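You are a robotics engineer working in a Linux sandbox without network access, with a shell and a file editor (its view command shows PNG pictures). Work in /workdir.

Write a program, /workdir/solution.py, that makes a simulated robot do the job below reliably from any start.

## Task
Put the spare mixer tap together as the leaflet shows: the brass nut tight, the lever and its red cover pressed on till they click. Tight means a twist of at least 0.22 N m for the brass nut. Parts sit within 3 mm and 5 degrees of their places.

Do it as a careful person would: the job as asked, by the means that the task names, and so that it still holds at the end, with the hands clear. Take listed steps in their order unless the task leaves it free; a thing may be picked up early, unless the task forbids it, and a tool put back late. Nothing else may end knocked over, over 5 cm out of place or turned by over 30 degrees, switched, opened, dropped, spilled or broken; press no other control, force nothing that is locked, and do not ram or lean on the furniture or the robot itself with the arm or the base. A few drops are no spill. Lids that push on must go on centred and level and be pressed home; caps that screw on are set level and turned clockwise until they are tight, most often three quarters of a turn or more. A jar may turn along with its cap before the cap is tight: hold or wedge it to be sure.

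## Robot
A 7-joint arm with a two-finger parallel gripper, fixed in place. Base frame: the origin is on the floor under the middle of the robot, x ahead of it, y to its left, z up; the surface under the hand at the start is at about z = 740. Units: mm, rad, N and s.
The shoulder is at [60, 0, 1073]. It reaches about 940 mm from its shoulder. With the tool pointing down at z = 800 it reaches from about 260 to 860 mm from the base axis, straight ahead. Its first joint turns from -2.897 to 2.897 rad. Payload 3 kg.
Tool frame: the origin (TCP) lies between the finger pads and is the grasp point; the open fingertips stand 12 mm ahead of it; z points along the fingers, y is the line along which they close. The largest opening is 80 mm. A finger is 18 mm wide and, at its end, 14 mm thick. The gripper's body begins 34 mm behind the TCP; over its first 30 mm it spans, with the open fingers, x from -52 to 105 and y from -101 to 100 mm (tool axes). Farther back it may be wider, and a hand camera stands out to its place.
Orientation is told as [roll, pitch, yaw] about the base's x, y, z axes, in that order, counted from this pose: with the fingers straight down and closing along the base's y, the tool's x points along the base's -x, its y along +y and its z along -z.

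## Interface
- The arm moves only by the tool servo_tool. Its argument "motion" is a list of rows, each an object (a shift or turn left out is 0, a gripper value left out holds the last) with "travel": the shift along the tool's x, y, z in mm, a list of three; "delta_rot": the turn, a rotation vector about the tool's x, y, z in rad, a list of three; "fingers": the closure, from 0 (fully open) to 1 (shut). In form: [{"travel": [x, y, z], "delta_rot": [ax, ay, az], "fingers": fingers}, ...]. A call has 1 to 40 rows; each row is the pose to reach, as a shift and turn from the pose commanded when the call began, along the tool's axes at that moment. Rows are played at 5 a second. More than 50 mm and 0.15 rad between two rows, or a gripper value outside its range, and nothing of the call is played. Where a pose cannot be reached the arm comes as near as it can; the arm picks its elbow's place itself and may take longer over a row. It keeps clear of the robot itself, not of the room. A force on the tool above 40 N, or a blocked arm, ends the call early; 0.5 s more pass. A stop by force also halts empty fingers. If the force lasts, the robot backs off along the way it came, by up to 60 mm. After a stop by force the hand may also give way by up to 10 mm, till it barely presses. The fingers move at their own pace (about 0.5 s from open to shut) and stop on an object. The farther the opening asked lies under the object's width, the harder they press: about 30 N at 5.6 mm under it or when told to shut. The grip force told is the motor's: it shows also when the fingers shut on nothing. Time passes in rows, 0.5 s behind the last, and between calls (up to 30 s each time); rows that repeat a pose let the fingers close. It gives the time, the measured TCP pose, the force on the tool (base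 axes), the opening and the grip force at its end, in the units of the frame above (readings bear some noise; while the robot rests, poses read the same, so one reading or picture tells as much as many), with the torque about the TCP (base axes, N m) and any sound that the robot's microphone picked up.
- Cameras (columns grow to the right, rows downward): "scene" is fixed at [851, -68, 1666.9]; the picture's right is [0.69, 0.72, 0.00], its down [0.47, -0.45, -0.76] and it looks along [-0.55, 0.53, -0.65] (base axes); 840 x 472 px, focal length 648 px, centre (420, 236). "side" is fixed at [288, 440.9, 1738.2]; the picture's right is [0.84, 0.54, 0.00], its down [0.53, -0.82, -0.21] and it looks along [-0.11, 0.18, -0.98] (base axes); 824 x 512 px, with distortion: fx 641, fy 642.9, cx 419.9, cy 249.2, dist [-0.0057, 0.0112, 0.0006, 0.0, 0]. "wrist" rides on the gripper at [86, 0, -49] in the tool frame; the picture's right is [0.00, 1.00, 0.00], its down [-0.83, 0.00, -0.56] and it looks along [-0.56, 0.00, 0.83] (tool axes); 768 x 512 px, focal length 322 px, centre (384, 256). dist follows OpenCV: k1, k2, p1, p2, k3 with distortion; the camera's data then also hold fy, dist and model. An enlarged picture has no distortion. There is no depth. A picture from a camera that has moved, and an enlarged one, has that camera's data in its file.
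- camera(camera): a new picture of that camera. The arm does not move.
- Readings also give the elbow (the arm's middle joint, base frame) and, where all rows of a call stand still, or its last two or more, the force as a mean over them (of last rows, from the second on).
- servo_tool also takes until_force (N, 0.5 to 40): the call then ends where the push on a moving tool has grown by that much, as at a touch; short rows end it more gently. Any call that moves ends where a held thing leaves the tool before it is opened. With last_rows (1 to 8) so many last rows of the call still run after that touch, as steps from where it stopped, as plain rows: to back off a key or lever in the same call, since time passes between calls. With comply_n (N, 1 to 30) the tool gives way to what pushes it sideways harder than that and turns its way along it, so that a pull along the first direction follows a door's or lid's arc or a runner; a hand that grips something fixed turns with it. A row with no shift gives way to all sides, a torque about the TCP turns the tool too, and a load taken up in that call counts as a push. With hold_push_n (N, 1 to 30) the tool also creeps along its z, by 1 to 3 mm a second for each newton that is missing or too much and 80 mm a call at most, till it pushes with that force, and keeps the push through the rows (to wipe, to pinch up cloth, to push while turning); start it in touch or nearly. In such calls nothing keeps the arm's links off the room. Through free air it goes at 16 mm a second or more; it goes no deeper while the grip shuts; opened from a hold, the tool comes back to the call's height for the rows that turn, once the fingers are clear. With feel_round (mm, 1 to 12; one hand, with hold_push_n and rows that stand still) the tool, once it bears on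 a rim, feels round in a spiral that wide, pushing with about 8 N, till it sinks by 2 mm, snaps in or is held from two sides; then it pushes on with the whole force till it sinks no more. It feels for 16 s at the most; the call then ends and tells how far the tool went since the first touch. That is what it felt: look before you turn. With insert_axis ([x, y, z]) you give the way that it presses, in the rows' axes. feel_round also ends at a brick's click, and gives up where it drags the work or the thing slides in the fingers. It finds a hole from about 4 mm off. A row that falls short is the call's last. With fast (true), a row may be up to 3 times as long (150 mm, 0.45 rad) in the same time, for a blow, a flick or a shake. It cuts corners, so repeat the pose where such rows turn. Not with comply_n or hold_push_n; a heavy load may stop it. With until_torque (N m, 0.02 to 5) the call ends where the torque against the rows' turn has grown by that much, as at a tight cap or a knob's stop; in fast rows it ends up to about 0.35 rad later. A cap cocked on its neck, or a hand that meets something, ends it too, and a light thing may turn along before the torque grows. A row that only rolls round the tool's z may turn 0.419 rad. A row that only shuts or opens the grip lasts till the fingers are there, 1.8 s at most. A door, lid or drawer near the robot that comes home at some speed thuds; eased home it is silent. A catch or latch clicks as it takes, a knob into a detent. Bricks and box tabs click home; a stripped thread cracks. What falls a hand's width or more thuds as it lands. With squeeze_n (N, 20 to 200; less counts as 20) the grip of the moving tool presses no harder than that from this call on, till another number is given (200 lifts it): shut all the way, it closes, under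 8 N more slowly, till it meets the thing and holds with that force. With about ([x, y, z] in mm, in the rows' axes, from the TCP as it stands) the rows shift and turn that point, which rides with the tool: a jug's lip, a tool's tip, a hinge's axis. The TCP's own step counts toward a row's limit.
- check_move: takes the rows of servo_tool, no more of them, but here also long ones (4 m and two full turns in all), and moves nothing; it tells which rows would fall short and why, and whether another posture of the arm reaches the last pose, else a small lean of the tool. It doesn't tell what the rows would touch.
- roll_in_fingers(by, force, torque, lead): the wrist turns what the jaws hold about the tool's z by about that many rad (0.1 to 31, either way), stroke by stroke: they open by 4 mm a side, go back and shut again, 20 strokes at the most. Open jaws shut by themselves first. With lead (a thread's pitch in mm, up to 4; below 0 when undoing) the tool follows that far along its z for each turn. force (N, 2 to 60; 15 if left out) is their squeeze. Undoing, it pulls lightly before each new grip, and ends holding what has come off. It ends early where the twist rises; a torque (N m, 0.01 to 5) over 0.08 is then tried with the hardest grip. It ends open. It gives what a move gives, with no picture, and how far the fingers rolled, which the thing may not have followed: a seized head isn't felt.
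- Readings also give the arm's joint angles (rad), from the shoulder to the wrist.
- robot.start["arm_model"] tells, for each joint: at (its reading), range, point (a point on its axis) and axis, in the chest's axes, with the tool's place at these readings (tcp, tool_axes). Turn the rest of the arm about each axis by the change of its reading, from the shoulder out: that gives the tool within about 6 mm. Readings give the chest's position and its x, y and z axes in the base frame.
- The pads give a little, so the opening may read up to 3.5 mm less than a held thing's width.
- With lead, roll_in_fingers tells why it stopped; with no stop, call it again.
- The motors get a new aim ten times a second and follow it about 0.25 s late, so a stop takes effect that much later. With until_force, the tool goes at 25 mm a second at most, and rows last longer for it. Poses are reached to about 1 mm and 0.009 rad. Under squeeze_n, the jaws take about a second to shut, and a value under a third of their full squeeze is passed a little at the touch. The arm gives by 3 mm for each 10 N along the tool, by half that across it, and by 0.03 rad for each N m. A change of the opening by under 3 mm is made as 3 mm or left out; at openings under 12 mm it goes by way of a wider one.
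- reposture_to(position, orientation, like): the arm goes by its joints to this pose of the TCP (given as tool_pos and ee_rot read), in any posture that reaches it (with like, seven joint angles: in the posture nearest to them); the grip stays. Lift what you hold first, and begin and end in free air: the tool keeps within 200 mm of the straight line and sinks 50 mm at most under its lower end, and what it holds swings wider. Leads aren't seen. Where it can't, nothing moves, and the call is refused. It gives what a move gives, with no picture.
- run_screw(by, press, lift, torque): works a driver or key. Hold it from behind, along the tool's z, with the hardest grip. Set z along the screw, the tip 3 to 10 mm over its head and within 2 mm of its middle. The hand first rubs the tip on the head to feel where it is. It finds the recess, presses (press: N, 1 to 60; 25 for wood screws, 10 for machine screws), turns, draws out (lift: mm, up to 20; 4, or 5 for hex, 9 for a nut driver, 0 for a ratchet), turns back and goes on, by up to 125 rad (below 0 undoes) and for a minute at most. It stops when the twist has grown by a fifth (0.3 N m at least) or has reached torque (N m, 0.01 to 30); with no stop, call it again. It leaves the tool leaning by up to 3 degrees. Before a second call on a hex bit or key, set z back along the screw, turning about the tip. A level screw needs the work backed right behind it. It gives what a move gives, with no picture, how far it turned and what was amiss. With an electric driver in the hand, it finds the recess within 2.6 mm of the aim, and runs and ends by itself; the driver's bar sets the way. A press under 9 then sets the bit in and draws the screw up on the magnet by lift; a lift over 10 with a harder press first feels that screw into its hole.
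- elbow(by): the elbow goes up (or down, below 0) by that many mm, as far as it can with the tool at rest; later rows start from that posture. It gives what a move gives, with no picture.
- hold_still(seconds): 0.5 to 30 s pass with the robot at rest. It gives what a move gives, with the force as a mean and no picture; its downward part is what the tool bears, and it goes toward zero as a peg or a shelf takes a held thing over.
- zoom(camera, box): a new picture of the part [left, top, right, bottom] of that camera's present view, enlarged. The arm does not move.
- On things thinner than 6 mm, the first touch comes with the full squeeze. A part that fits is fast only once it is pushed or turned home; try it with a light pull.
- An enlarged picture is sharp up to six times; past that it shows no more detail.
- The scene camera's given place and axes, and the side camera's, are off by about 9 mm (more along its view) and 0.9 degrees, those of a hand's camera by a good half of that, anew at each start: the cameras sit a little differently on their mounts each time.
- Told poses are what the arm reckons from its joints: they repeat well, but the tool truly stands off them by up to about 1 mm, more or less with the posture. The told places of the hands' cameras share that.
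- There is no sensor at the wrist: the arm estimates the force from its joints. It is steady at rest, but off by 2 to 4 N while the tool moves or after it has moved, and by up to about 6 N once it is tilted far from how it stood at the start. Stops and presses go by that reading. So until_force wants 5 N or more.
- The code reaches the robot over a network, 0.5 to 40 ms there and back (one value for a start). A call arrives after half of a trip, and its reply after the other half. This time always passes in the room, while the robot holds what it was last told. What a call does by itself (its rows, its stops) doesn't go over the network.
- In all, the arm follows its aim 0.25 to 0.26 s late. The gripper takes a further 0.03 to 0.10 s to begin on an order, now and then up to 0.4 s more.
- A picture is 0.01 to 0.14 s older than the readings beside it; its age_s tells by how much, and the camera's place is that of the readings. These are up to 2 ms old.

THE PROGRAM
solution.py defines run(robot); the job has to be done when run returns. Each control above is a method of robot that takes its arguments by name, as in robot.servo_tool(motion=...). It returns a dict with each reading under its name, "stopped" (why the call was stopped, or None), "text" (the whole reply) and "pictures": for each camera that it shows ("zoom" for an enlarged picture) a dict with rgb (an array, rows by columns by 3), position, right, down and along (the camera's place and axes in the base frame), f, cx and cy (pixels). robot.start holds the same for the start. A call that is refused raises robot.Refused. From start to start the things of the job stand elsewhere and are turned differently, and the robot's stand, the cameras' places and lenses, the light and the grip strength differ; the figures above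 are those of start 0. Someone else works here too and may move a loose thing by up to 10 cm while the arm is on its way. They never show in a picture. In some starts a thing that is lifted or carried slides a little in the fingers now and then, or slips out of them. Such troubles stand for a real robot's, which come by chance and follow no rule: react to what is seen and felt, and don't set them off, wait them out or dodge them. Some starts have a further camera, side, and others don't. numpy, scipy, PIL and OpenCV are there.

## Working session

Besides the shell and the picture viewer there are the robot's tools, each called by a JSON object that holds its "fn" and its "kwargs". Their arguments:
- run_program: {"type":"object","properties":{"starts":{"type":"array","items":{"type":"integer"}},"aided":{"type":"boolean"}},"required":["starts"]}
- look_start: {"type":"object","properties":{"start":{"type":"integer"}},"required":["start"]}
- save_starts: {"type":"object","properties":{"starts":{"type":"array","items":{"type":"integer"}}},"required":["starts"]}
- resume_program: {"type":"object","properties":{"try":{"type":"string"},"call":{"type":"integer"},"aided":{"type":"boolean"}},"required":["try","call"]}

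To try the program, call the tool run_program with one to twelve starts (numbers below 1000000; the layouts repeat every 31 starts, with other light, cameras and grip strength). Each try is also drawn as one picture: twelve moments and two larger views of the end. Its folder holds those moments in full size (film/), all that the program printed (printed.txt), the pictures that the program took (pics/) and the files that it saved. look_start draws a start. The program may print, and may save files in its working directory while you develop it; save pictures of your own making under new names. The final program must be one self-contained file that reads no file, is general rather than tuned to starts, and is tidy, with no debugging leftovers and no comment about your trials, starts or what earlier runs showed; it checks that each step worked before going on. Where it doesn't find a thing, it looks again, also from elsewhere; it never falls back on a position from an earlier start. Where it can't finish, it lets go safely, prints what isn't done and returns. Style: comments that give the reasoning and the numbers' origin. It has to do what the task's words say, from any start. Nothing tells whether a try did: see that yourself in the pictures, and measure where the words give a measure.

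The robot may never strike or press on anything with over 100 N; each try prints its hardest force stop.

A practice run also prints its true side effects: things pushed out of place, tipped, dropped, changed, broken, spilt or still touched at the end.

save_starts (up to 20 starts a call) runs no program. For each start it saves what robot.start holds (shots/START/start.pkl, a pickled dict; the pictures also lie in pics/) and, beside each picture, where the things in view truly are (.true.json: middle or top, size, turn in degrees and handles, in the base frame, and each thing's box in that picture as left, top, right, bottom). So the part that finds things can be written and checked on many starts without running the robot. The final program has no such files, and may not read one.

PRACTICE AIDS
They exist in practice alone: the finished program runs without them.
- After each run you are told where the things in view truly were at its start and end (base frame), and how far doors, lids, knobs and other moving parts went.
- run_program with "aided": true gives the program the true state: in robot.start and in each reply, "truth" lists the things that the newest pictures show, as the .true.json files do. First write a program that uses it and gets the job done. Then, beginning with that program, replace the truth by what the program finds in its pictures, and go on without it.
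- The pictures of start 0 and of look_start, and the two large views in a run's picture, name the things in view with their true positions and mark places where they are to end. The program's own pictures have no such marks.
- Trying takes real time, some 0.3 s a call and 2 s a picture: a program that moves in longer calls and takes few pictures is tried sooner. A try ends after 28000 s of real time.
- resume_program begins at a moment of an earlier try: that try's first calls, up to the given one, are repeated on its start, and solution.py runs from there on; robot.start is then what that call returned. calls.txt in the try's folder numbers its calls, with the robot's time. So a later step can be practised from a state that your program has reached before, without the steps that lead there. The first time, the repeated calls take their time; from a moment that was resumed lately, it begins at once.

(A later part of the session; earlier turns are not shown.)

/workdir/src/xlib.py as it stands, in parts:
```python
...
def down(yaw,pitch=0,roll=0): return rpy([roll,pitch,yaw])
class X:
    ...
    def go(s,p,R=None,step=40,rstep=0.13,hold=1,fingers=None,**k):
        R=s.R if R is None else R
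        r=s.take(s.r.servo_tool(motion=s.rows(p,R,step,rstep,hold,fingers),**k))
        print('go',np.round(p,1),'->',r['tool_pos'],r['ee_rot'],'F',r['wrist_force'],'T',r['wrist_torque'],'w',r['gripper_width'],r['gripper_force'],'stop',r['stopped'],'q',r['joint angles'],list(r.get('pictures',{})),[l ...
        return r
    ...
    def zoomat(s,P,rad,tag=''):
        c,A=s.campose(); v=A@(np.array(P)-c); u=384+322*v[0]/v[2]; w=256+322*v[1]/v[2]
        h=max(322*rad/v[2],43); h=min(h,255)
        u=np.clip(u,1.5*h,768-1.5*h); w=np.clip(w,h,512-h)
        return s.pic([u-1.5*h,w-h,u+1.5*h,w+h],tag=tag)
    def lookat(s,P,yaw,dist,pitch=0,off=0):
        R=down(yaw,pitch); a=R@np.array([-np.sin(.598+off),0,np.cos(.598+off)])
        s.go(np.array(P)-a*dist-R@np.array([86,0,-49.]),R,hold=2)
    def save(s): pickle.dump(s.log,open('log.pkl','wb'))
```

```bash
cd /workdir; head -c 2500 runs/003_start0/printed.txt; ls runs/003_start0 runs/003_start0/pics | grep -v json | tr '\n' ' '; cat > mont.py <<'E'
import sys,pickle
from PIL import Image, ImageDraw
def mont(ims,out,cols=2,size=(768,512),labels=None):
    W,H=size; rows=(len(ims)+cols-1)//cols
    m=Image.new('RGB',(cols*W,rows*H))
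    for i,im in enumerate(ims):
        if not isinstance(im,Image.Image): im=Image.open(im).convert('RGB') if isinstance(im,str) else Image.fromarray(im)
        im=im.resize((W,H),Image.LANCZOS)
        if labels: ImageDraw.Draw(im).text((4,4),str(labels[i]),fill=(255,255,0))
        m.paste(im,((i%cols)*W,(i//cols)*H))
    m.save(out)
E
python3 -c "
from mont import *
L=pickle.load(open('runs/003_start0/log.pkl','rb'))
print([(d['tag'],d['rgb'].shape,d['f']) for d in L])
mont([L[i]['rgb'] for i in (0,1,3,7,9,10)],'pics/m1.png')
mont([L[i]['rgb'] for i in (11,12,13,14,15,16)],'pics/m2.png')
"
```

```text
go [ 100  450 1080] -> [99.5, 450.1, 1080.3] [-0.002, 0.005, 1.002] F [2.5, 1.0, -1.2] T [-0.1, 0.55, 0.02] w 80.0 0.1 stop None q [1.487, -0.291, -0.003, 2.361, 0.0, 1.075, 0.48] [] []
clock: 2.4
tool_pos: [99.5, 450.1, 1080.3]
ee_rot: [-0.002, 0.005, 1.002]
wrist_force: [2.5, 1.0, -1.2]
wrist_torque: [-0.1, 0.55, 0.02]
gripper_width: 80.0
gripper_force: 0.1
joint angles: [1.487, -0.291, -0.003, 2.361, 0.0, 1.075, 0.48]
elbow: [58.8, -12.1, 1399.0]
joints allow a turn about the tool's z of: [1.571, -4.712]
chest position: [-0.1, -0.1, 1073.1]
chest axes: [[1.0, 0.0, 0.0], [0.0, 1.0, 0.0], [0.0, 0.0, 1.0]]
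dict_keys(['stopped', 'text', 'clock', 'tool_pos', 'ee_rot', 'wrist_force', 'wrist_torque', 'gripper_width', 'gripper_force', 'joint angles', 'elbow', "joints allow a turn about the tool's z of", 'chest position', 'chest axes', 'truth', 'pictures'])
go [ 254.9  528.4 1040.9] -> [255.8, 528.6, 1041.5] [-0.002, -0.01, 1.567] F [2.3, 1.3, -0.9] T [0.0, 0.38, -0.03] w 80.0 0.1 stop None q [1.365, 0.072, -0.152, 2.061, 0.016, 0.998, -0.361] [] []
go [ 195.9  559.6 1040.9] -> [195.1, 559.3, 1040.8] [-0.005, 0.002, 0.6] F [2.2, 3.0, -0.6] T [-0.04, 0.45, -0.1] w 80.0 0.1 stop None q [1.433, 0.113, -0.101, 2.005, 0.01, 1.028, 0.726] [] []
go [ 316.4  563.1 1040.9] -> [316.8, 562.9, 1040.8] [-0.004, -0.002, 2.599] F [1.1, 2.7, 0.3] T [-0.09, 0.41, -0.07] w 80.0 0.0 stop None q [1.283, 0.239, -0.152, 1.84, 0.042, 1.063, -1.485] [] []
go [ 189.   627.9 1040.9] -> [188.9, 627.8, 1040.7] [-0.005, 0.0, -0.394] F [1.6, 0.8, -0.9] T [-0.05, 0.32, -0.06] w 80.0 0.1 stop None q [1.656, 0.323, -0.326, 1.731, 0.113, 1.11, 1.689] [] []
go [ 255.1  676.4 1010.8] -> [255.1, 676.3, 1010.7] [0.0, 0.002, 1.566] F [0.8, 0.3, -1.5] T [0.14, 0.27, -0.08] w 80.0 0.0 stop None q [1.361, 0.539, -0.093, 1.463, 0.051, 1.143, -0.304] [] []
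go [ 255.1  676.3 1010.7] -> [255.1, 676.3, 1010.9] [0.0, 0.0, 1.564] F [0.6, 0.3, -1.2] T [0.13, 0.26, -0.08] w 80.0 0.0 stop None q [1.361, 0.538, -0.093, 1.463, 0.051, 1.143, -0.304] [] []
go [468.  648.4 986.4] -> [467.8, 649.0, 986.6] [0.004, 0.001, 1.574] F [2.6, 1.4, -2.7] T [-0.03, 0.37, -0.02] w 80.0 0.1 stop None q [1.089, 0.827, -0.136, 1.045, 0.105, 1.279, -0.607] [] []
go [467.8 649.  986.6] -> [467.8, 648.9, 986.5] [0.002, 0.001, 1.574] F [2.6, 1.2, -2.8] T [-0.01, 0.36, -0.03] w 80.0 0.1 stop None q [1.089, 0.827, -0.136, 1.045, 0.105, 1.278, -0.607] [] []
go [368.  758.4 970.4] -> [399.8, 723.4, 976.7] [-0.002, -0.002, 1.573] F [1.8, 2.1runs/003_start0: calls.txt film film.png log.pkl pics printed.txt solution.py  runs/003_start0/pics: 000_scene.png 000_side.png 000_wrist.png 003_wrist.png 004_zoom.png 007_wrist.png 008_zoom.png 010_wrist.png 011_zoom.png 014_wrist.png 015_zoom.png 017_wrist.png 018_zoom.png 022_zoom.png 025_zoom.png 029_zoom.png 032_zoom.png 036_zoom.png 040_zoom.png 043_zoom.png [('wide', (512, 768, 3), 321.9), ('post', (512, 768, 3), 763.1), ('wide', (512, 768, 3), 321.9), ('post', (512, 768, 3), 765.5), ('wide', (512, 768, 3), 321.9), ('post', (512, 768, 3), 763.1), ('wide', (512, 768, 3), 321.9), ('post', (512, 768, 3), 763.1), ('wide', (512, 768, 3), 321.9), ('posttop', (512, 768, 3), 1094.0), ('cart', (512, 768, 3), 1471.7), ('lever', (512, 768, 3), 1595.1), ('dome', (512, 768, 3), 1471.7), ('plinth', (512, 768, 3), 1471.7), ('nut', (512, 768, 3), 1471.7), ('cover', (512, 768, 3), 1471.7), ('seal', (512, 768, 3), 1463.0)]
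```

View /workdir/pics/m1.png

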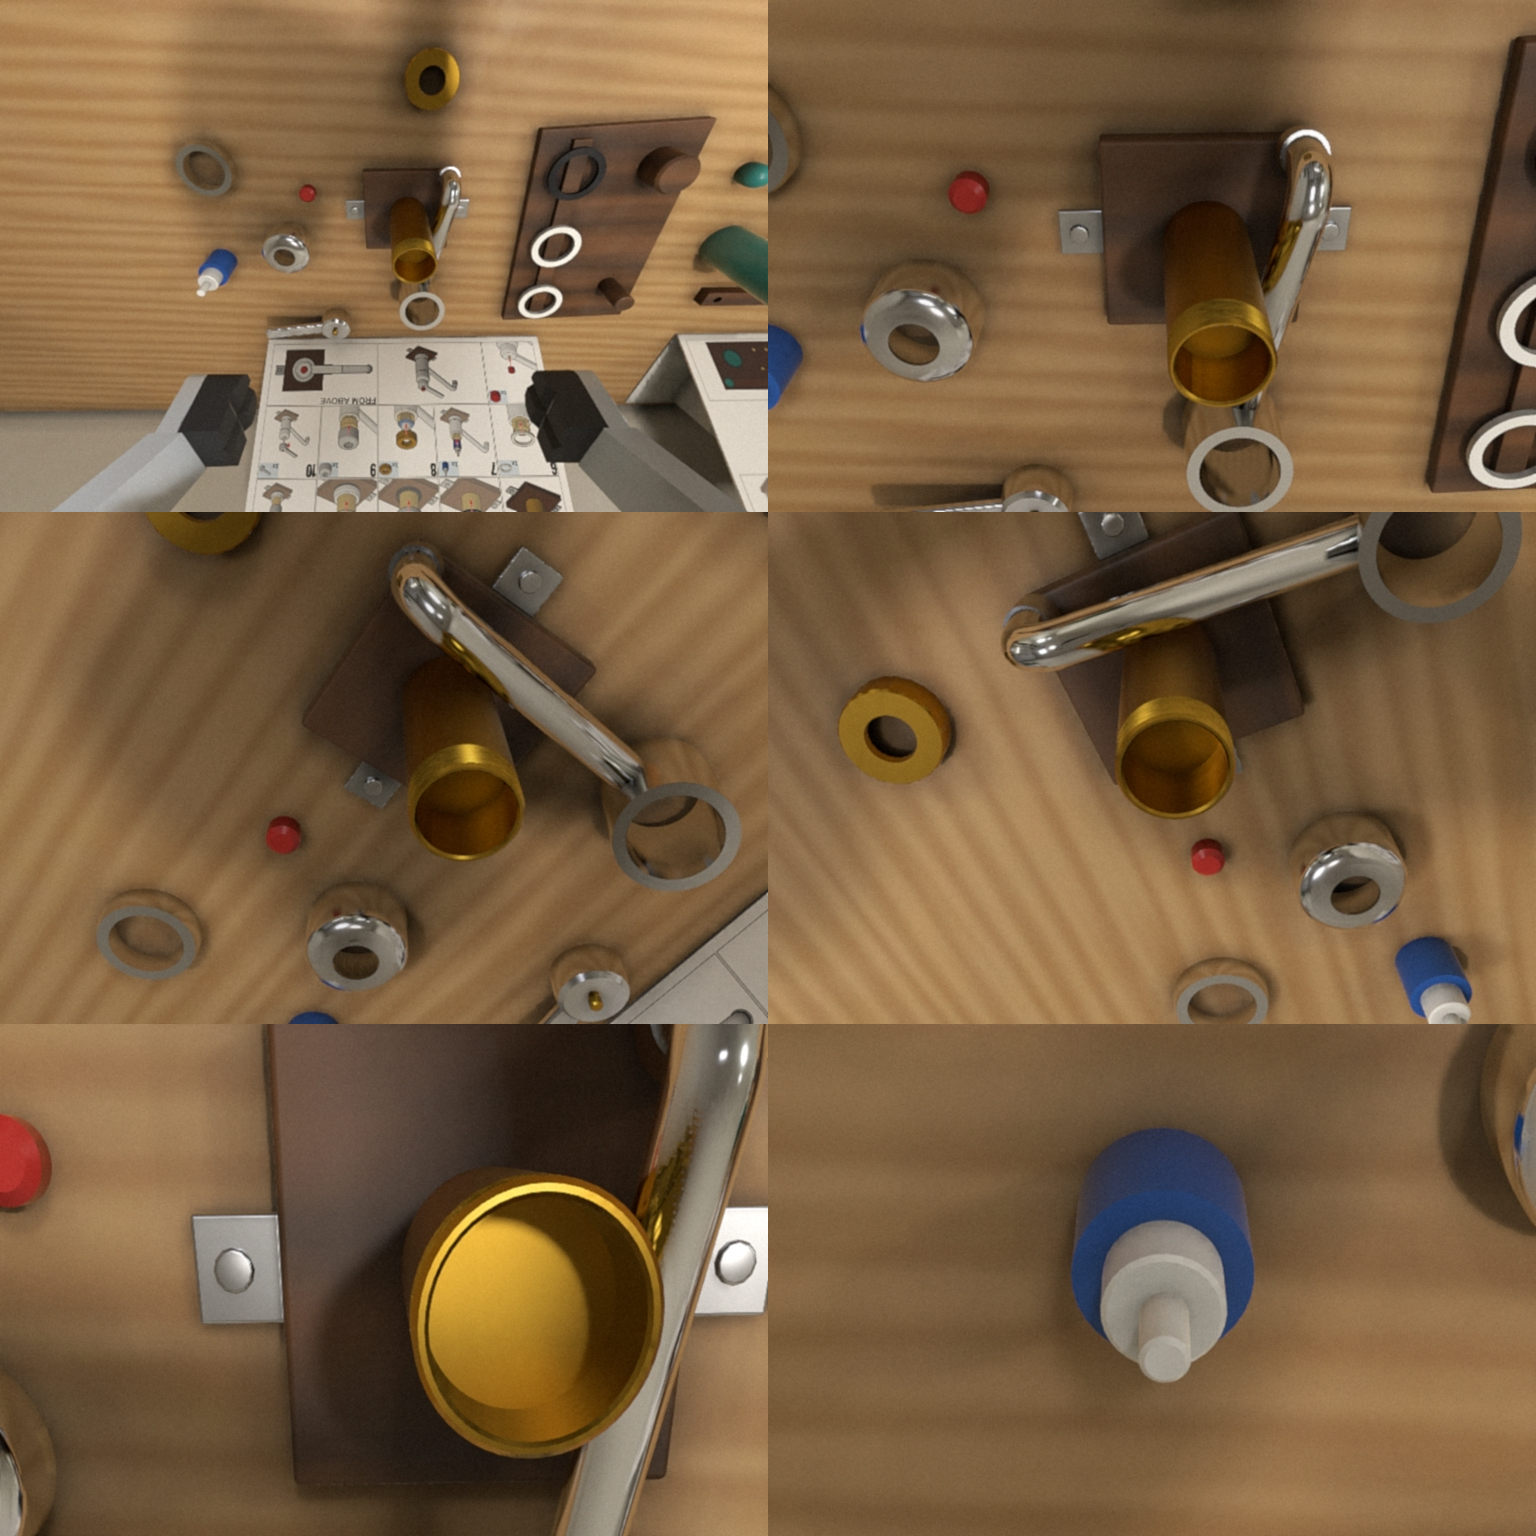

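View /workdir/pics/m2.png

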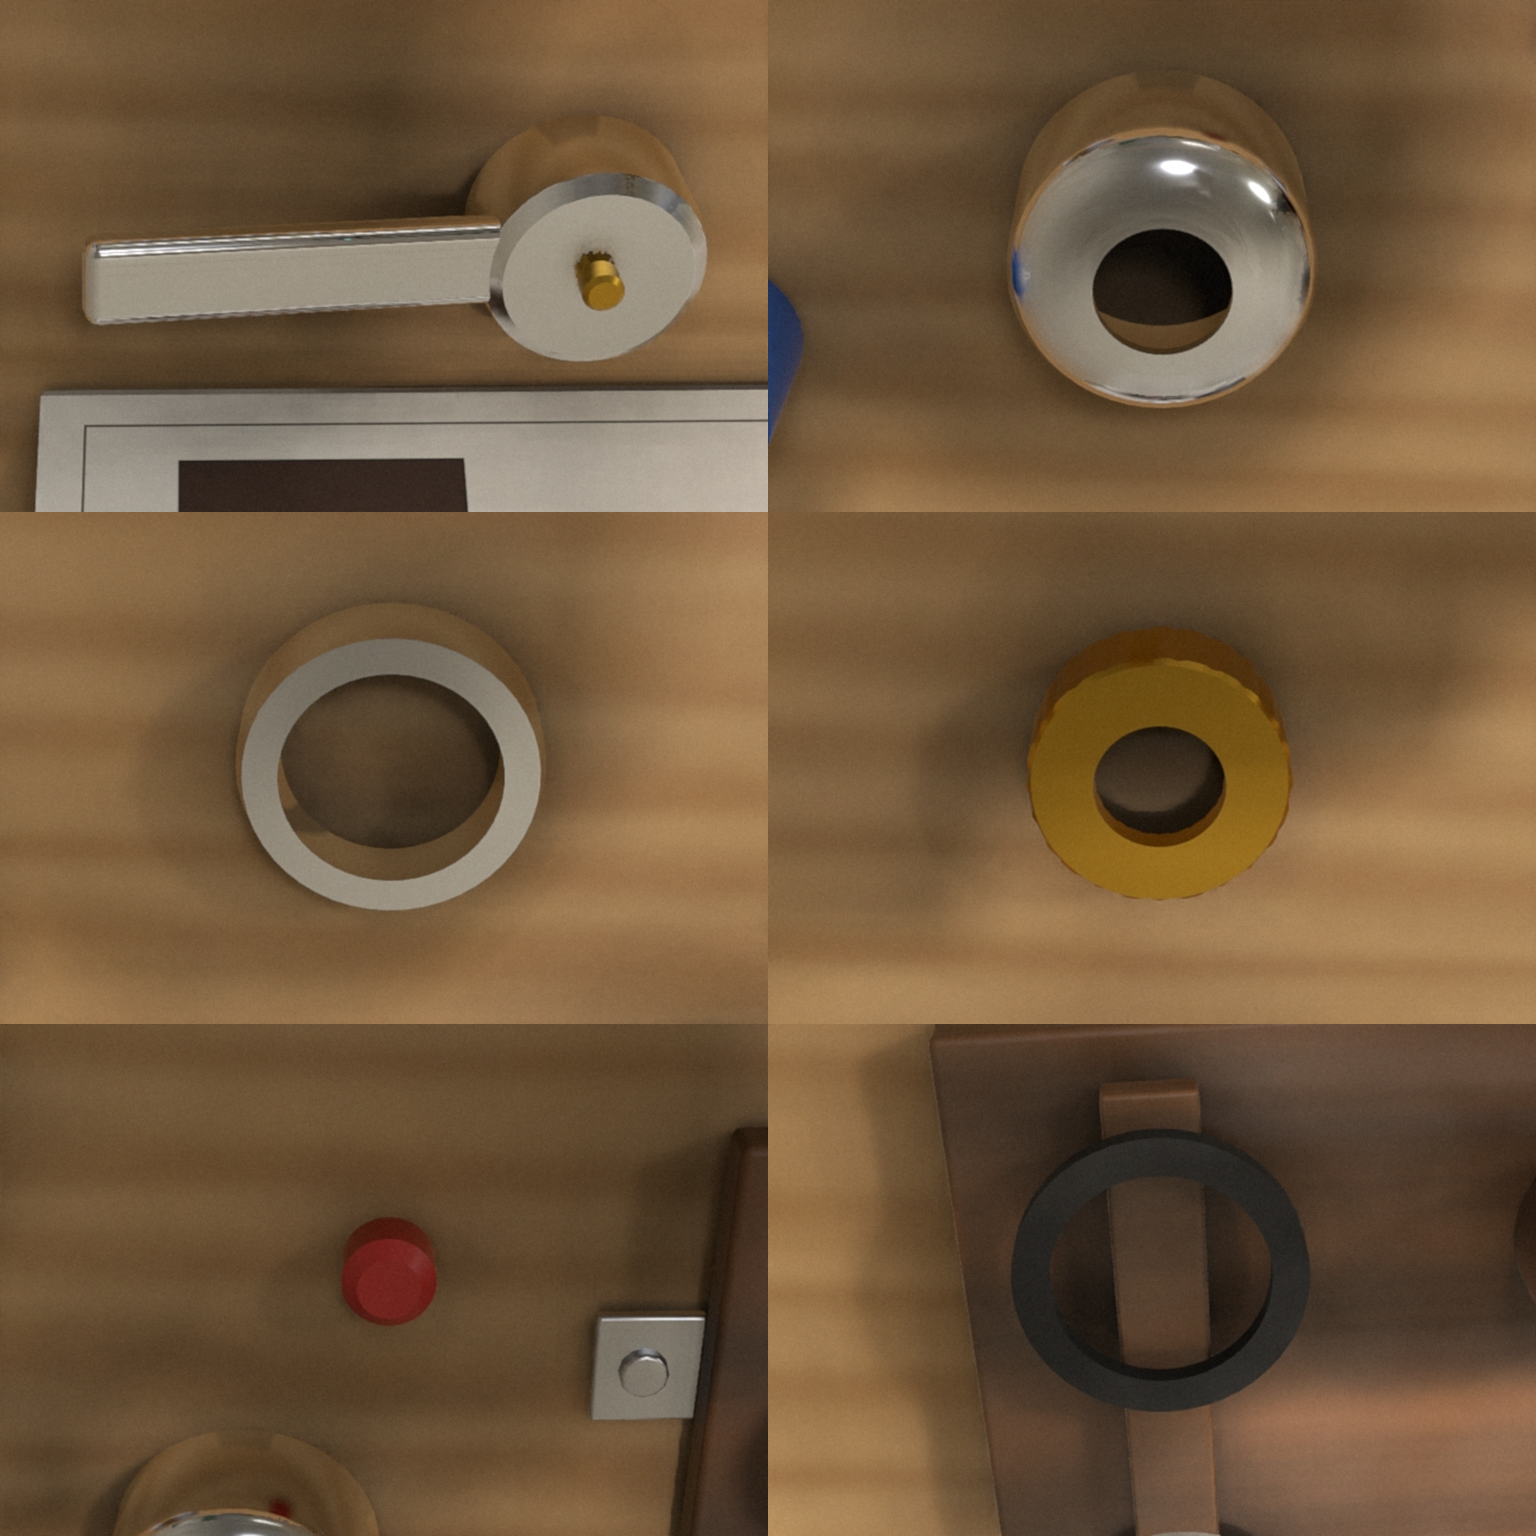

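```bash
cd /workdir; cat > dev.py <<'E'
import numpy as np, cv2, pickle
from scipy.spatial.transform import Rotation as Rot
from scipy.optimize import least_squares
from mont import mont
def camof(d,he):
    A=np.array([d['right'],d['down'],d['along']],float); u,_,vt=np.linalg.svd(A); A=u@vt
    if d.get('cam','wrist')!='wrist' or he is None: return np.array(d['position'],float),A
    return np.array(d['position'])+A.T@he[:3], Rot.from_rotvec(he[3:6]).as_matrix()@A
def proj(d,he,P):
    c,A=camof(d,he); v=(np.asarray(P,float)-c)@A.T
    return np.stack([d['cx']-.5+d['f']*v[...,0]/v[...,2],d['cy']-.5+d['f']*v[...,1]/v[...,2]],-1)
def ray(d,he,uv):
    c,A=camof(d,he); uv=np.asarray(uv,float)
    v=np.stack([(uv[...,0]+.5-d['cx'])/d['f'],(uv[...,1]+.5-d['cy'])/d['f'],np.ones(uv.shape[:-1])],-1)@A
    return c,v/np.linalg.norm(v,axis=-1,keepdims=True)
def onz(d,he,uv,z):
    c,v=ray(d,he,uv); return c+v*((z-c[2])/v[...,2])[...,None]
def tri(obs,he):
    M=0;b=0
    for d,uv in obs:
        c,v=ray(d,he,uv); Q=np.eye(3)-np.outer(v,v); M=M+Q; b=b+Q@c
    P=np.linalg.solve(M,b)
    return P,[np.round(proj(d,he,P)-uv,1) for d,uv in obs]
def sift_he(L):
    sift=cv2.SIFT_create(contrastThreshold=0.02); F=[sift.detectAndCompute(cv2.cvtColor(d['rgb'],cv2.COLOR_RGB2GRAY),None) for d in L]
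    pairs=[]
    for i in range(len(L)):
        for j in range(i):
            if np.linalg.norm(L[i]['position']-L[j]['position'])<30 or F[i][1] is None or F[j][1] is None or len(F[j][1])<2: continue
            m=[a for a,b in cv2.BFMatcher().knnMatch(F[i][1],F[j][1],2) if a.distance<0.7*b.distance]
            if len(m)>5: pairs.append((i,j,np.array([F[i][0][a.queryIdx].pt for a in m]),np.array([F[j][0][a.trainIdx].pt for a in m])))
    def res(he):
        o=[]
        for i,j,a,b in pairs:
            c1,v1=ray(L[i],he,a); c2,v2=ray(L[j],he,b); n=np.cross(v1,v2); n/=np.linalg.norm(n,axis=1)[:,None]; o.append(n@(c1-c2))
        return np.concatenate(o+[he[:3]/5*.4,he[3:]/.01*.4])
    he=np.zeros(6)
    for s in (3,1,.4): he=least_squares(res,he,loss='cauchy',f_scale=s,x_scale=[1,1,1,.003,.003,.003]).x
    r=res(he); print(len(r),np.median(abs(r)),np.mean(abs(r)<1),[(i,j,len(a)) for i,j,a,b in pairs]); return he
def chan(rgb,blur=1.0):
    c=np.log(cv2.GaussianBlur(rgb.astype(np.float32),(0,0),blur)+12)
    return np.dstack([c.mean(2),1.2*(c[...,0]-c[...,2]),1.5*(c[...,1]-.5*(c[...,0]+c[...,2]))])
def search(d,uv,n,w):
    if 'ch' not in d: d['ch']=chan(d['rgb'])
    s=np.arange(-w-1,w+1.01,.5); q=(uv[:,None]+n[:,None]*s[None,:,None]).astype(np.float32)
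    v=cv2.remap(d['ch'],q[...,0],q[...,1],cv2.INTER_LINEAR,borderMode=cv2.BORDER_REPLICATE)
    g=np.linalg.norm(v[:,2:]-v[:,:-2],axis=2); s=s[1:-1]
    k=np.argmax((g*np.exp(-.5*(s/w)**2))[:,1:-1],1)+1; i=np.arange(len(k))
    a,b,c=g[i,k-1],g[i,k],g[i,k+1]; ok=(b>=a)&(b>=c)&(b>.02)&(uv[:,0]>3)&(uv[:,1]>3)&(uv[:,0]<d['rgb'].shape[1]-4)&(uv[:,1]<d['rgb'].shape[0]-4)
    return s[k]+.25*(a-c)/np.minimum(a-2*b+c,-1e-6)*ok,ok,b
def fitcurves(items,x0,hefun=None,he=None,ws=(8,5,3,2,2),prior=None,xs=None):
    """items: (view, fun(x)->points (N,3) along a curve)"""
    x=np.array(x0,float); H=(lambda x:he) if hefun is None else hefun
    for w in ws:
        cor=[]
        for d,f in items:
            uv=proj(d,H(x),f(x)); t=np.gradient(uv,axis=0); n=t[:,::-1]*[1,-1]; n/=np.linalg.norm(n,axis=1)[:,None]+1e-9
            s,ok,g=search(d,uv,n,w); cor.append((d,f,uv+n*s[:,None],n,ok))
        def res(x,each=False):
            o=[(((proj(d,H(x),f(x))-e)*n).sum(1))[ok] for d,f,e,n,ok in cor]
            if each: return o
            return np.concatenate(o+([prior(x)] if prior else [])+[(x-x0)*1e-3])
        x=least_squares(res,x,loss='cauchy',f_scale=max(.5,w/4),x_scale=xs if xs is not None else 1.).x
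    return x,[(len(r),round(float(np.median(r)),2),round(float(np.median(abs(r))),2)) if len(r) else None for r in res(x,True)]
def circ(c,r,a0=0,a1=360,n=90):
    a=np.radians(np.linspace(a0,a1,n)); return np.array(c)+r*np.stack([np.cos(a),np.sin(a),0*a],1)
def draw(im,uv,col=(0,255,0),k=1):
    for p in uv:
        if np.all(abs(p)<5000): cv2.circle(im,(int(round((p[0]+.5)*k*16-8)),int(round((p[1]+.5)*k*16-8))),10,col,-1,cv2.LINE_AA,4)
E
cat > t1.py <<'E'
from dev import *
L=pickle.load(open('runs/003_start0/log.pkl','rb'))
he=sift_he(L); print(he.round(4))
np.save('he0.npy',he)
L_=L
for nm,i,c,r in (('plinth o',13,[447,564,754],29.5),('plinth i',13,[447,564,754],22.3),('nut i',14,[212,482,757],12.5),('seal o',16,[57,570,765],28.5),('seal i',16,[57,570,765],21.5)):
    print(nm,fitcurves([(L[i],lambda x:circ(x[:3],x[3]))],c+[r],he=he,ws=(16,10,5,3,2),prior=lambda x:np.array([100*(x[2]-c[2])])))
print(tri([(L[1],(1221-768,355)),(L[3],(467,808-512)),(L[7],(1176-768,764-512)),(L[9],(538,1318-1024))],he))
E
python3 t1.py
```

```text
2116 1.9454854150708543 0.43478260869565216 [(2, 0, 157), (2, 1, 26), (3, 0, 8), (3, 1, 17), (4, 0, 190), (4, 1, 37), (4, 2, 96), (4, 3, 32), (5, 0, 20), (5, 1, 24), (5, 2, 16), (5, 3, 23), (6, 0, 55), (6, 1, 17), (6, 2, 81), (6, 3, 33), (6, 4, 68), (6, 5, 29), (7, 0, 6), (7, 1, 12), (7, 3, 12), (7, 4, 8), (8, 0, 265), (8, 1, 25), (8, 2, 230), (8, 3, 22), (8, 4, 228), (8, 5, 17), (8, 6, 73), (8, 7, 23), (9, 0, 11), (9, 1, 6), (9, 3, 9), (9, 5, 6), (9, 7, 12), (11, 0, 27), (11, 1, 9), (11, 3, 48), (11, 4, 7), (11, 5, 9), (11, 6, 6), (11, 7, 13), (11, 9, 34), (11, 10, 6), (12, 1, 8), (13, 3, 6), (13, 5, 6), (13, 9, 6), (13, 10, 9), (14, 7, 6), (14, 10, 10), (15, 4, 6)]
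[-2.2560e+00  1.2074e+00  2.9826e+00 -2.0000e-04 -3.0000e-04 -1.1800e-02]
plinth o (array([447.95131255, 565.31307398, 754.        ,  28.36461345]), [(69, 0.0, 0.12)])
plinth i (array([447.97775484, 565.26247361, 754.        ,  21.35750317]), [(71, 0.02, 0.08)])
nut i (array([213.34448352, 483.66982388, 757.        ,  12.40942783]), [(68, -0.01, 0.15)])
seal o (array([ 58.20945302, 571.20630795, 765.        ,  28.70471458]), [(72, 0.02, 0.14)])
seal i (array([ 58.20834594, 571.23687632, 765.        ,  21.50022943]), [(59, -0.0, 0.2)])
(array([231.45867694, 617.78553466, 851.20697758]), [array([0.7, 1.5]), array([-1.7, -0.4]), array([-1. , -1.2]), array([-2.7,  1.8])])
```

```bash
cd /workdir; python3 - <<'E'
import pickle,numpy as np
for s,uv in ((9,(428,258)),(2,(1249-840,228))):
    st=pickle.load(open(f'/workdir/shots/{s}/start.pkl','rb'))
    p=st['pictures']['scene']
    d=np.array(p['along'])+np.array(p['right'])*(uv[0]-p['cx'])/p['f']+np.array(p['down'])*(uv[1]-p['cy'])/p['f']
    print(np.array(p['position'])+d*(752-p['position'][2])/d[2])
E
cat > src/e2.py <<'E'
def run(robot):
    x=X(robot); t0=time.time()
    P=np.array([225,620,800.]); S=np.array([-54,624,797.])
    x.go([228,479,1072],down(1.3))
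    for yaw,pitch,dist,off in ((1.3,0,300,-.1),(0.2,0,300,-.1),(2.7,0,300,-.1),(4.2,0,280,-.35),(1.3,-.55,380,0)):
        x.lookat(P,yaw,dist,pitch=pitch,off=off)
        x.zoomat(P,85,'post'); x.zoomat(P+[0,0,50],32,'posttop')
        if yaw==4.2: x.go(x.p+[0,-80,40],down(2.7))
    print(time.time()-t0)
    x.go([150,480,1050],down(1.57))
    for yaw,pitch,dist,off in ((1.57,0,300,-.1),(0.3,0,300,-.1),(0.0,-.5,380,0),(1.5,0,280,-.5),(3.1,0,300,-.1),(3.1,-.45,400,0)):
        x.go(x.p+[0,0,30],down(yaw))
        x.lookat(S,yaw,dist,pitch=pitch,off=off)
        x.zoomat(S,85,'spout')
    print(time.time()-t0)
    x.go([150,480,1050],down(1.57))
    for nm,Q,rad in (('cart',[147,704,774],45),('lever',[459,633,758],60),('dome',[258,765,758],40),('cover',[540,727,746],25),('nut',[200,472,748],35)):
        for yaw,pitch,dist,off in ((1.4,-.1,320,0),(0.1,-.4,400,0)):
            x.go([x.p[0],x.p[1],max(x.p[2],980)])
            x.lookat(Q,yaw,dist,pitch=pitch,off=off)
            x.zoomat(Q,rad,nm)
    print(time.time()-t0)
    x.save()
E
cat src/xlib.py src/e2.py > solution.py
```

```text
[224.00893024 596.62276423 752.        ]
[185.89210279 676.78767825 752.        ]
```

{"fn": "run_program", "kwargs": {"starts": [9], "aided": true}}

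```text
start 9: the program ran to its end; ended at 89 s after 67 calls; force stops 0; side effects: none; picture: runs/004_start9/film.png
truly, at the start (base frame, mm): base seal middle [26.0, 540.0, 762.0], turned -7.0 degrees; plinth ring middle [355.0, 762.0, 747.0], turned 138.0 degrees; slip ring middle [37.0, 629.0, 762.0], turned -7.0 degrees; swivel spout middle [-54.0, 624.0, 797.0], turned -97.0 degrees; slip ring middle [48.0, 719.0, 762.0], turned -7.0 degrees; tap cartridge middle [147.0, 704.0, 774.0], turned -174.0 degrees; dome cover middle [258.0, 765.0, 758.0], turned -64.0 degrees; brass nut middle [200.0, 472.0, 748.0], turned -168.0 degrees; spare tap lever middle [459.0, 633.0, 758.0], turned 97.0 degrees; screw cover middle [540.0, 727.0, 746.0], turned -26.0 degrees; tap parts board middle [-8.0, 635.0, 766.0], turned -7.0 degrees
truly, at the end (base frame, mm): base seal middle [26.0, 540.0, 762.0], turned -7.0 degrees; plinth ring middle [355.0, 762.0, 747.0], turned 138.0 degrees; slip ring middle [37.0, 629.0, 762.0], turned -7.0 degrees; swivel spout middle [-54.0, 624.0, 797.0], turned -97.0 degrees; slip ring middle [48.0, 719.0, 762.0], turned -7.0 degrees; tap cartridge middle [147.0, 704.0, 774.0], turned -174.0 degrees; dome cover middle [258.0, 765.0, 758.0], turned -64.0 degrees; brass nut middle [200.0, 472.0, 748.0], turned -168.0 degrees; spare tap lever middle [459.0, 633.0, 758.0], turned 97.0 degrees; screw cover middle [540.0, 727.0, 746.0], turned -26.0 degrees; rail knob middle [-145.0, 578.0, 752.0], turned 0.0 degrees; tap parts board middle [-8.0, 635.0, 766.0], turned -7.0 degrees; rail knob middle [-205.0, 578.0, 752.0], turned 0.0 degrees; cutlery pot middle [-175.0, 673.0, 787.0], turned 0.0 degrees
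609.3 963.2] -> [221.7, 609.2, 963.9] [0.0, -0.395, 0.103] F [1.1, 2.3, -1.1] T [-0.08, 0.03, 0.18] w 80.1 0.1 stop None q [1.388, 0.325, -0.003, 1.96, -0.531, 0.813, 1.641] [] []
go [221.7 609.2 980. ] -> [221.8, 608.9, 980.1] [0.0, -0.395, 0.103] F [-0.9, 2.3, -1.8] T [-0.22, -0.18, 0.2] w 80.1 0.1 stop None q [1.384, 0.3, 0.002, 1.951, -0.517, 0.843, 1.621] [] []
go [238.4 651.5 963. ] -> [238.9, 652.0, 963.5] [0.002, -0.1, 1.4] F [-1.9, 0.8, -1.6] T [-0.1, -0.14, 0.09] w 80.1 0.0 stop None q [1.049, 0.461, 0.283, 1.761, -0.152, 0.843, -0.005] [] []
go [238.9 652.  980. ] -> [239.2, 651.8, 979.7] [0.002, -0.099, 1.398] F [-0.8, 0.9, -1.7] T [-0.2, -0.14, -0.05] w 80.1 0.1 stop None q [1.045, 0.44, 0.288, 1.749, -0.145, 0.874, -0.009] [] []
go [ 21.3 741.3 963.2] -> [20.7, 740.8, 962.2] [0.0, -0.405, 0.102] F [-0.5, 1.1, -0.1] T [-0.15, -0.29, 0.2] w 80.1 0.1 stop None q [1.714, 0.738, 0.0, 1.278, -0.442, 1.18, 1.796] [] []
go [ 20.7 740.8 980. ] -> [20.4, 741.5, 980.1] [0.0, -0.405, 0.102] F [-1.4, 1.8, -1.7] T [-0.2, -0.39, 0.0] w 80.1 0.1 stop None q [1.714, 0.724, 0.003, 1.257, -0.436, 1.213, 1.78] [] []
go [520.4 613.5 951. ] -> [520.7, 612.0, 950.5] [-0.002, -0.098, 1.398] F [-0.2, 0.9, -1.9] T [-0.06, -0.07, 0.17] w 80.1 0.1 stop None q [0.749, 0.784, 0.246, 1.255, -0.148, 1.035, -0.412] [] []
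go [520.7 612.  980. ] -> [520.4, 612.0, 980.5] [-0.002, -0.098, 1.398] F [0.3, 1.2, -2.3] T [-0.25, -0.02, 0.19] w 80.1 0.0 stop None q [0.747, 0.756, 0.251, 1.223, -0.143, 1.093, -0.412] [] []
go [303.3 703.3 951.2] -> [303.0, 703.4, 951.3] [0.002, -0.398, 0.101] F [-1.0, 0.5, 0.4] T [0.0, -0.18, 0.3] w 80.1 0.0 stop None q [1.398, 0.665, -0.12, 1.47, -0.382, 0.899, 1.431] [] []
go [303.  703.4 980. ] -> [303.5, 703.2, 980.4] [0.002, -0.398, 0.101] F [-0.7, 2.0, -1.3] T [-0.33, -0.18, 0.05] w 80.1 0.1 stop None q [1.396, 0.63, -0.115, 1.452, -0.375, 0.949, 1.41] [] []
go [180.4 358.5 953. ] -> [179.8, 358.9, 953.0] [0.002, -0.1, 1.396] F [0.0, 2.2, -2.4] T [-0.07, -0.02, 0.24] w 80.1 0.1 stop None q [1.332, -0.361, -0.096, 2.824, -0.031, 0.581, -0.133] [] []
go [179.8 358.9 980. ] -> [179.8, 359.1, 980.0] [0.002, -0.1, 1.396] F [-1.1, 2.4, -1.2] T [-0.28, -0.1, 0.18] w 80.1 0.0 stop None q [1.325, -0.431, -0.087, 2.798, -0.033, 0.675, -0.129] [] []
go [-36.7 448.3 953.2] -> [-36.8, 447.6, 951.9] [0.0, -0.402, 0.101] F [-1.6, 1.9, -0.5] T [-0.23, -0.38, 0.15] w 80.1 0.1 stop None q [0.675, -0.094, 1.22, 2.447, -0.405, 0.859, 2.073] [] []
117.58287334442139
```

```bash
cd /workdir; grep -v '^go' runs/004_start9/printed.txt; python3 -c "
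from mont import *
L=pickle.load(open('runs/004_start9/log.pkl','rb'))
print([(i,d['tag']) for i,d in enumerate(L)])
mont([L[i]['rgb'] for i in (8,9,12,13,15,19)],'pics/m1.png')
"
```

```text
31.05395531654358
63.865009784698486
117.58287334442139
[(0, 'post'), (1, 'posttop'), (2, 'post'), (3, 'posttop'), (4, 'post'), (5, 'posttop'), (6, 'post'), (7, 'posttop'), (8, 'post'), (9, 'posttop'), (10, 'spout'), (11, 'spout'), (12, 'spout'), (13, 'spout'), (14, 'spout'), (15, 'spout'), (16, 'cart'), (17, 'cart'), (18, 'lever'), (19, 'lever'), (20, 'dome'), (21, 'dome'), (22, 'cover'), (23, 'cover'), (24, 'nut'), (25, 'nut')]
```

View /workdir/pics/m1.png

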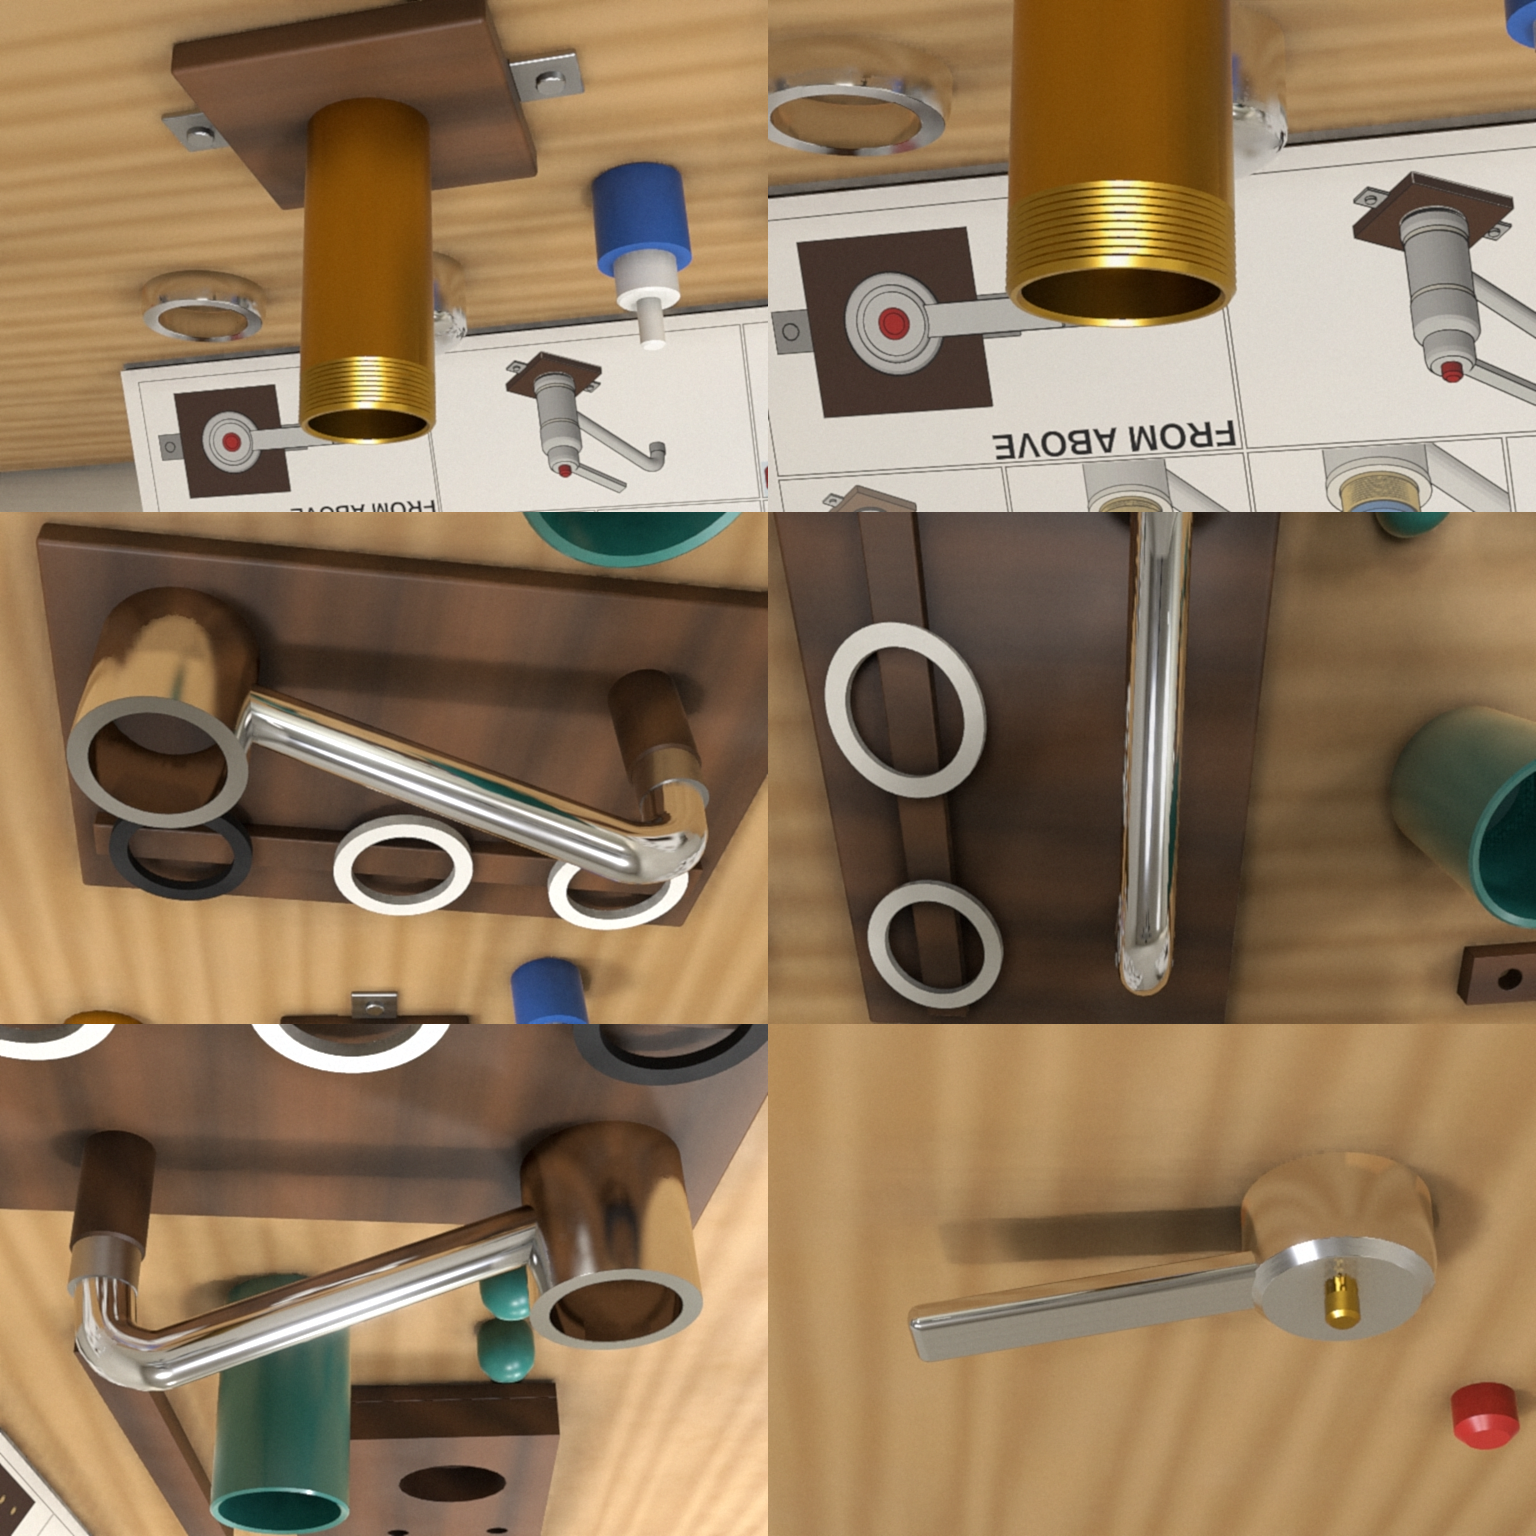

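```bash
cd /workdir; cat > t2.py <<'E'
from dev import *
L=pickle.load(open('runs/004_start9/log.pkl','rb'))
def sil(d,he,a,b,r,side,n=30):
    c,_=camof(d,he); a=np.array(a,float); b=np.array(b,float); u=(b-a)/np.linalg.norm(b-a); e=c-a; e-=u*(e@u); D=np.linalg.norm(e); e/=D; w=np.cross(u,e)
    cs=r/D; o=r*(cs*e+side*np.sqrt(1-cs*cs)*w)
    return a+o+np.linspace(0,1,n)[:,None]*(b-a)
def line(a,b,n=30): return np.array(a,float)+np.linspace(0,1,n)[:,None]*(np.array(b,float)-a)
if __name__=='__main__':
    he=sift_he(L); print(he.round(4)); np.save('he9.npy',he)
    print(onz(L[8],he,(367,437-10),852), onz(L[8],he,(175,72),752), onz(L[8],he,(492,37),752),onz(L[8],he,(537,175),752))
    mont([L[i]['rgb'] for i in (1,3,5,7,0,6)],'pics/m1.png',cols=3,size=(600,400))
E
python3 t2.py
```

```text
1808 36.53005826454338 0.07798672566371681 [(2, 0, 8), (2, 1, 10), (4, 0, 19), (4, 1, 8), (4, 2, 17), (5, 0, 11), (5, 1, 10), (5, 2, 7), (6, 0, 30), (6, 1, 7), (6, 2, 9), (6, 4, 6), (7, 0, 17), (7, 1, 10), (7, 2, 12), (7, 3, 9), (7, 4, 6), (7, 5, 11), (8, 0, 12), (8, 1, 19), (8, 2, 10), (8, 5, 18), (8, 6, 13), (9, 1, 11), (9, 2, 20), (9, 3, 19), (9, 4, 13), (9, 5, 12), (9, 6, 45), (9, 7, 12), (10, 0, 18), (10, 1, 9), (10, 2, 20), (10, 3, 14), (10, 4, 16), (10, 5, 17), (10, 6, 14), (10, 7, 11), (10, 8, 8), (10, 9, 8), (11, 0, 15), (11, 1, 12), (11, 2, 14), (11, 4, 12), (11, 5, 15), (11, 6, 18), (11, 7, 13), (11, 8, 13), (11, 9, 9), (11, 10, 22), (12, 0, 17), (12, 1, 15), (12, 2, 18), (12, 3, 14), (12, 4, 17), (12, 5, 11), (12, 6, 38), (12, 7, 7), (12, 8, 9), (12, 9, 13), (12, 10, 19), (12, 11, 43), (13, 0, 15), (13, 1, 18), (13, 2, 14), (13, 5, 9), (13, 6, 20), (13, 7, 11), (13, 8, 9), (13, 9, 8), (13, 10, 12), (13, 11, 13), (13, 12, 6), (14, 0, 12), (14, 6, 17), (14, 10, 13), (14, 11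, 21), (14, 13, 21), (15, 1, 11), (15, 2, 7), (15, 3, 14), (15, 4, 10), (15, 5, 19), (15, 6, 13), (15, 7, 8), (15, 8, 14), (15, 9, 12), (15, 10, 16), (15, 11, 14), (15, 12, 21), (15, 13, 29), (15, 14, 19), (16, 0, 12), (16, 2, 6), (16, 4, 9), (16, 6, 9), (16, 9, 6), (16, 14, 9), (17, 1, 6), (17, 5, 10), (17, 6, 6), (17, 13, 7), (17, 14, 7), (18, 1, 6), (18, 13, 9), (18, 14, 7), (19, 0, 6), (19, 1, 6), (19, 5, 7), (19, 6, 7), (19, 8, 6), (19, 10, 8), (19, 11, 9), (19, 12, 12), (19, 16, 8), (19, 17, 18), (19, 18, 13), (20, 0, 9), (20, 4, 7), (20, 9, 7), (20, 11, 6), (20, 13, 9), (20, 17, 6), (20, 18, 13), (21, 1, 9), (21, 3, 6), (21, 8, 8), (21, 10, 14), (21, 11, 13), (21, 13, 10), (21, 15, 10), (21, 17, 20), (21, 18, 6), (21, 19, 6), (21, 20, 14), (23, 19, 15), (24, 1, 6), (24, 4, 9), (24, 21, 10), (24, 23, 10), (25, 13, 9), (25, 17, 6), (25, 21, 8), (25, 23, 11)]
[ 5.824000e+00 -1.226591e+02  3.691185e+02  5.355000e-01  2.052000e-01
  4.839000e-01]
[ 357.96772021 1108.44006314  852.        ] [ 574.60068863 1140.64619506  752.        ] [ -77.9039349  -228.67121178  752.        ] [1412.8432595  5237.81537409  752.        ]
```

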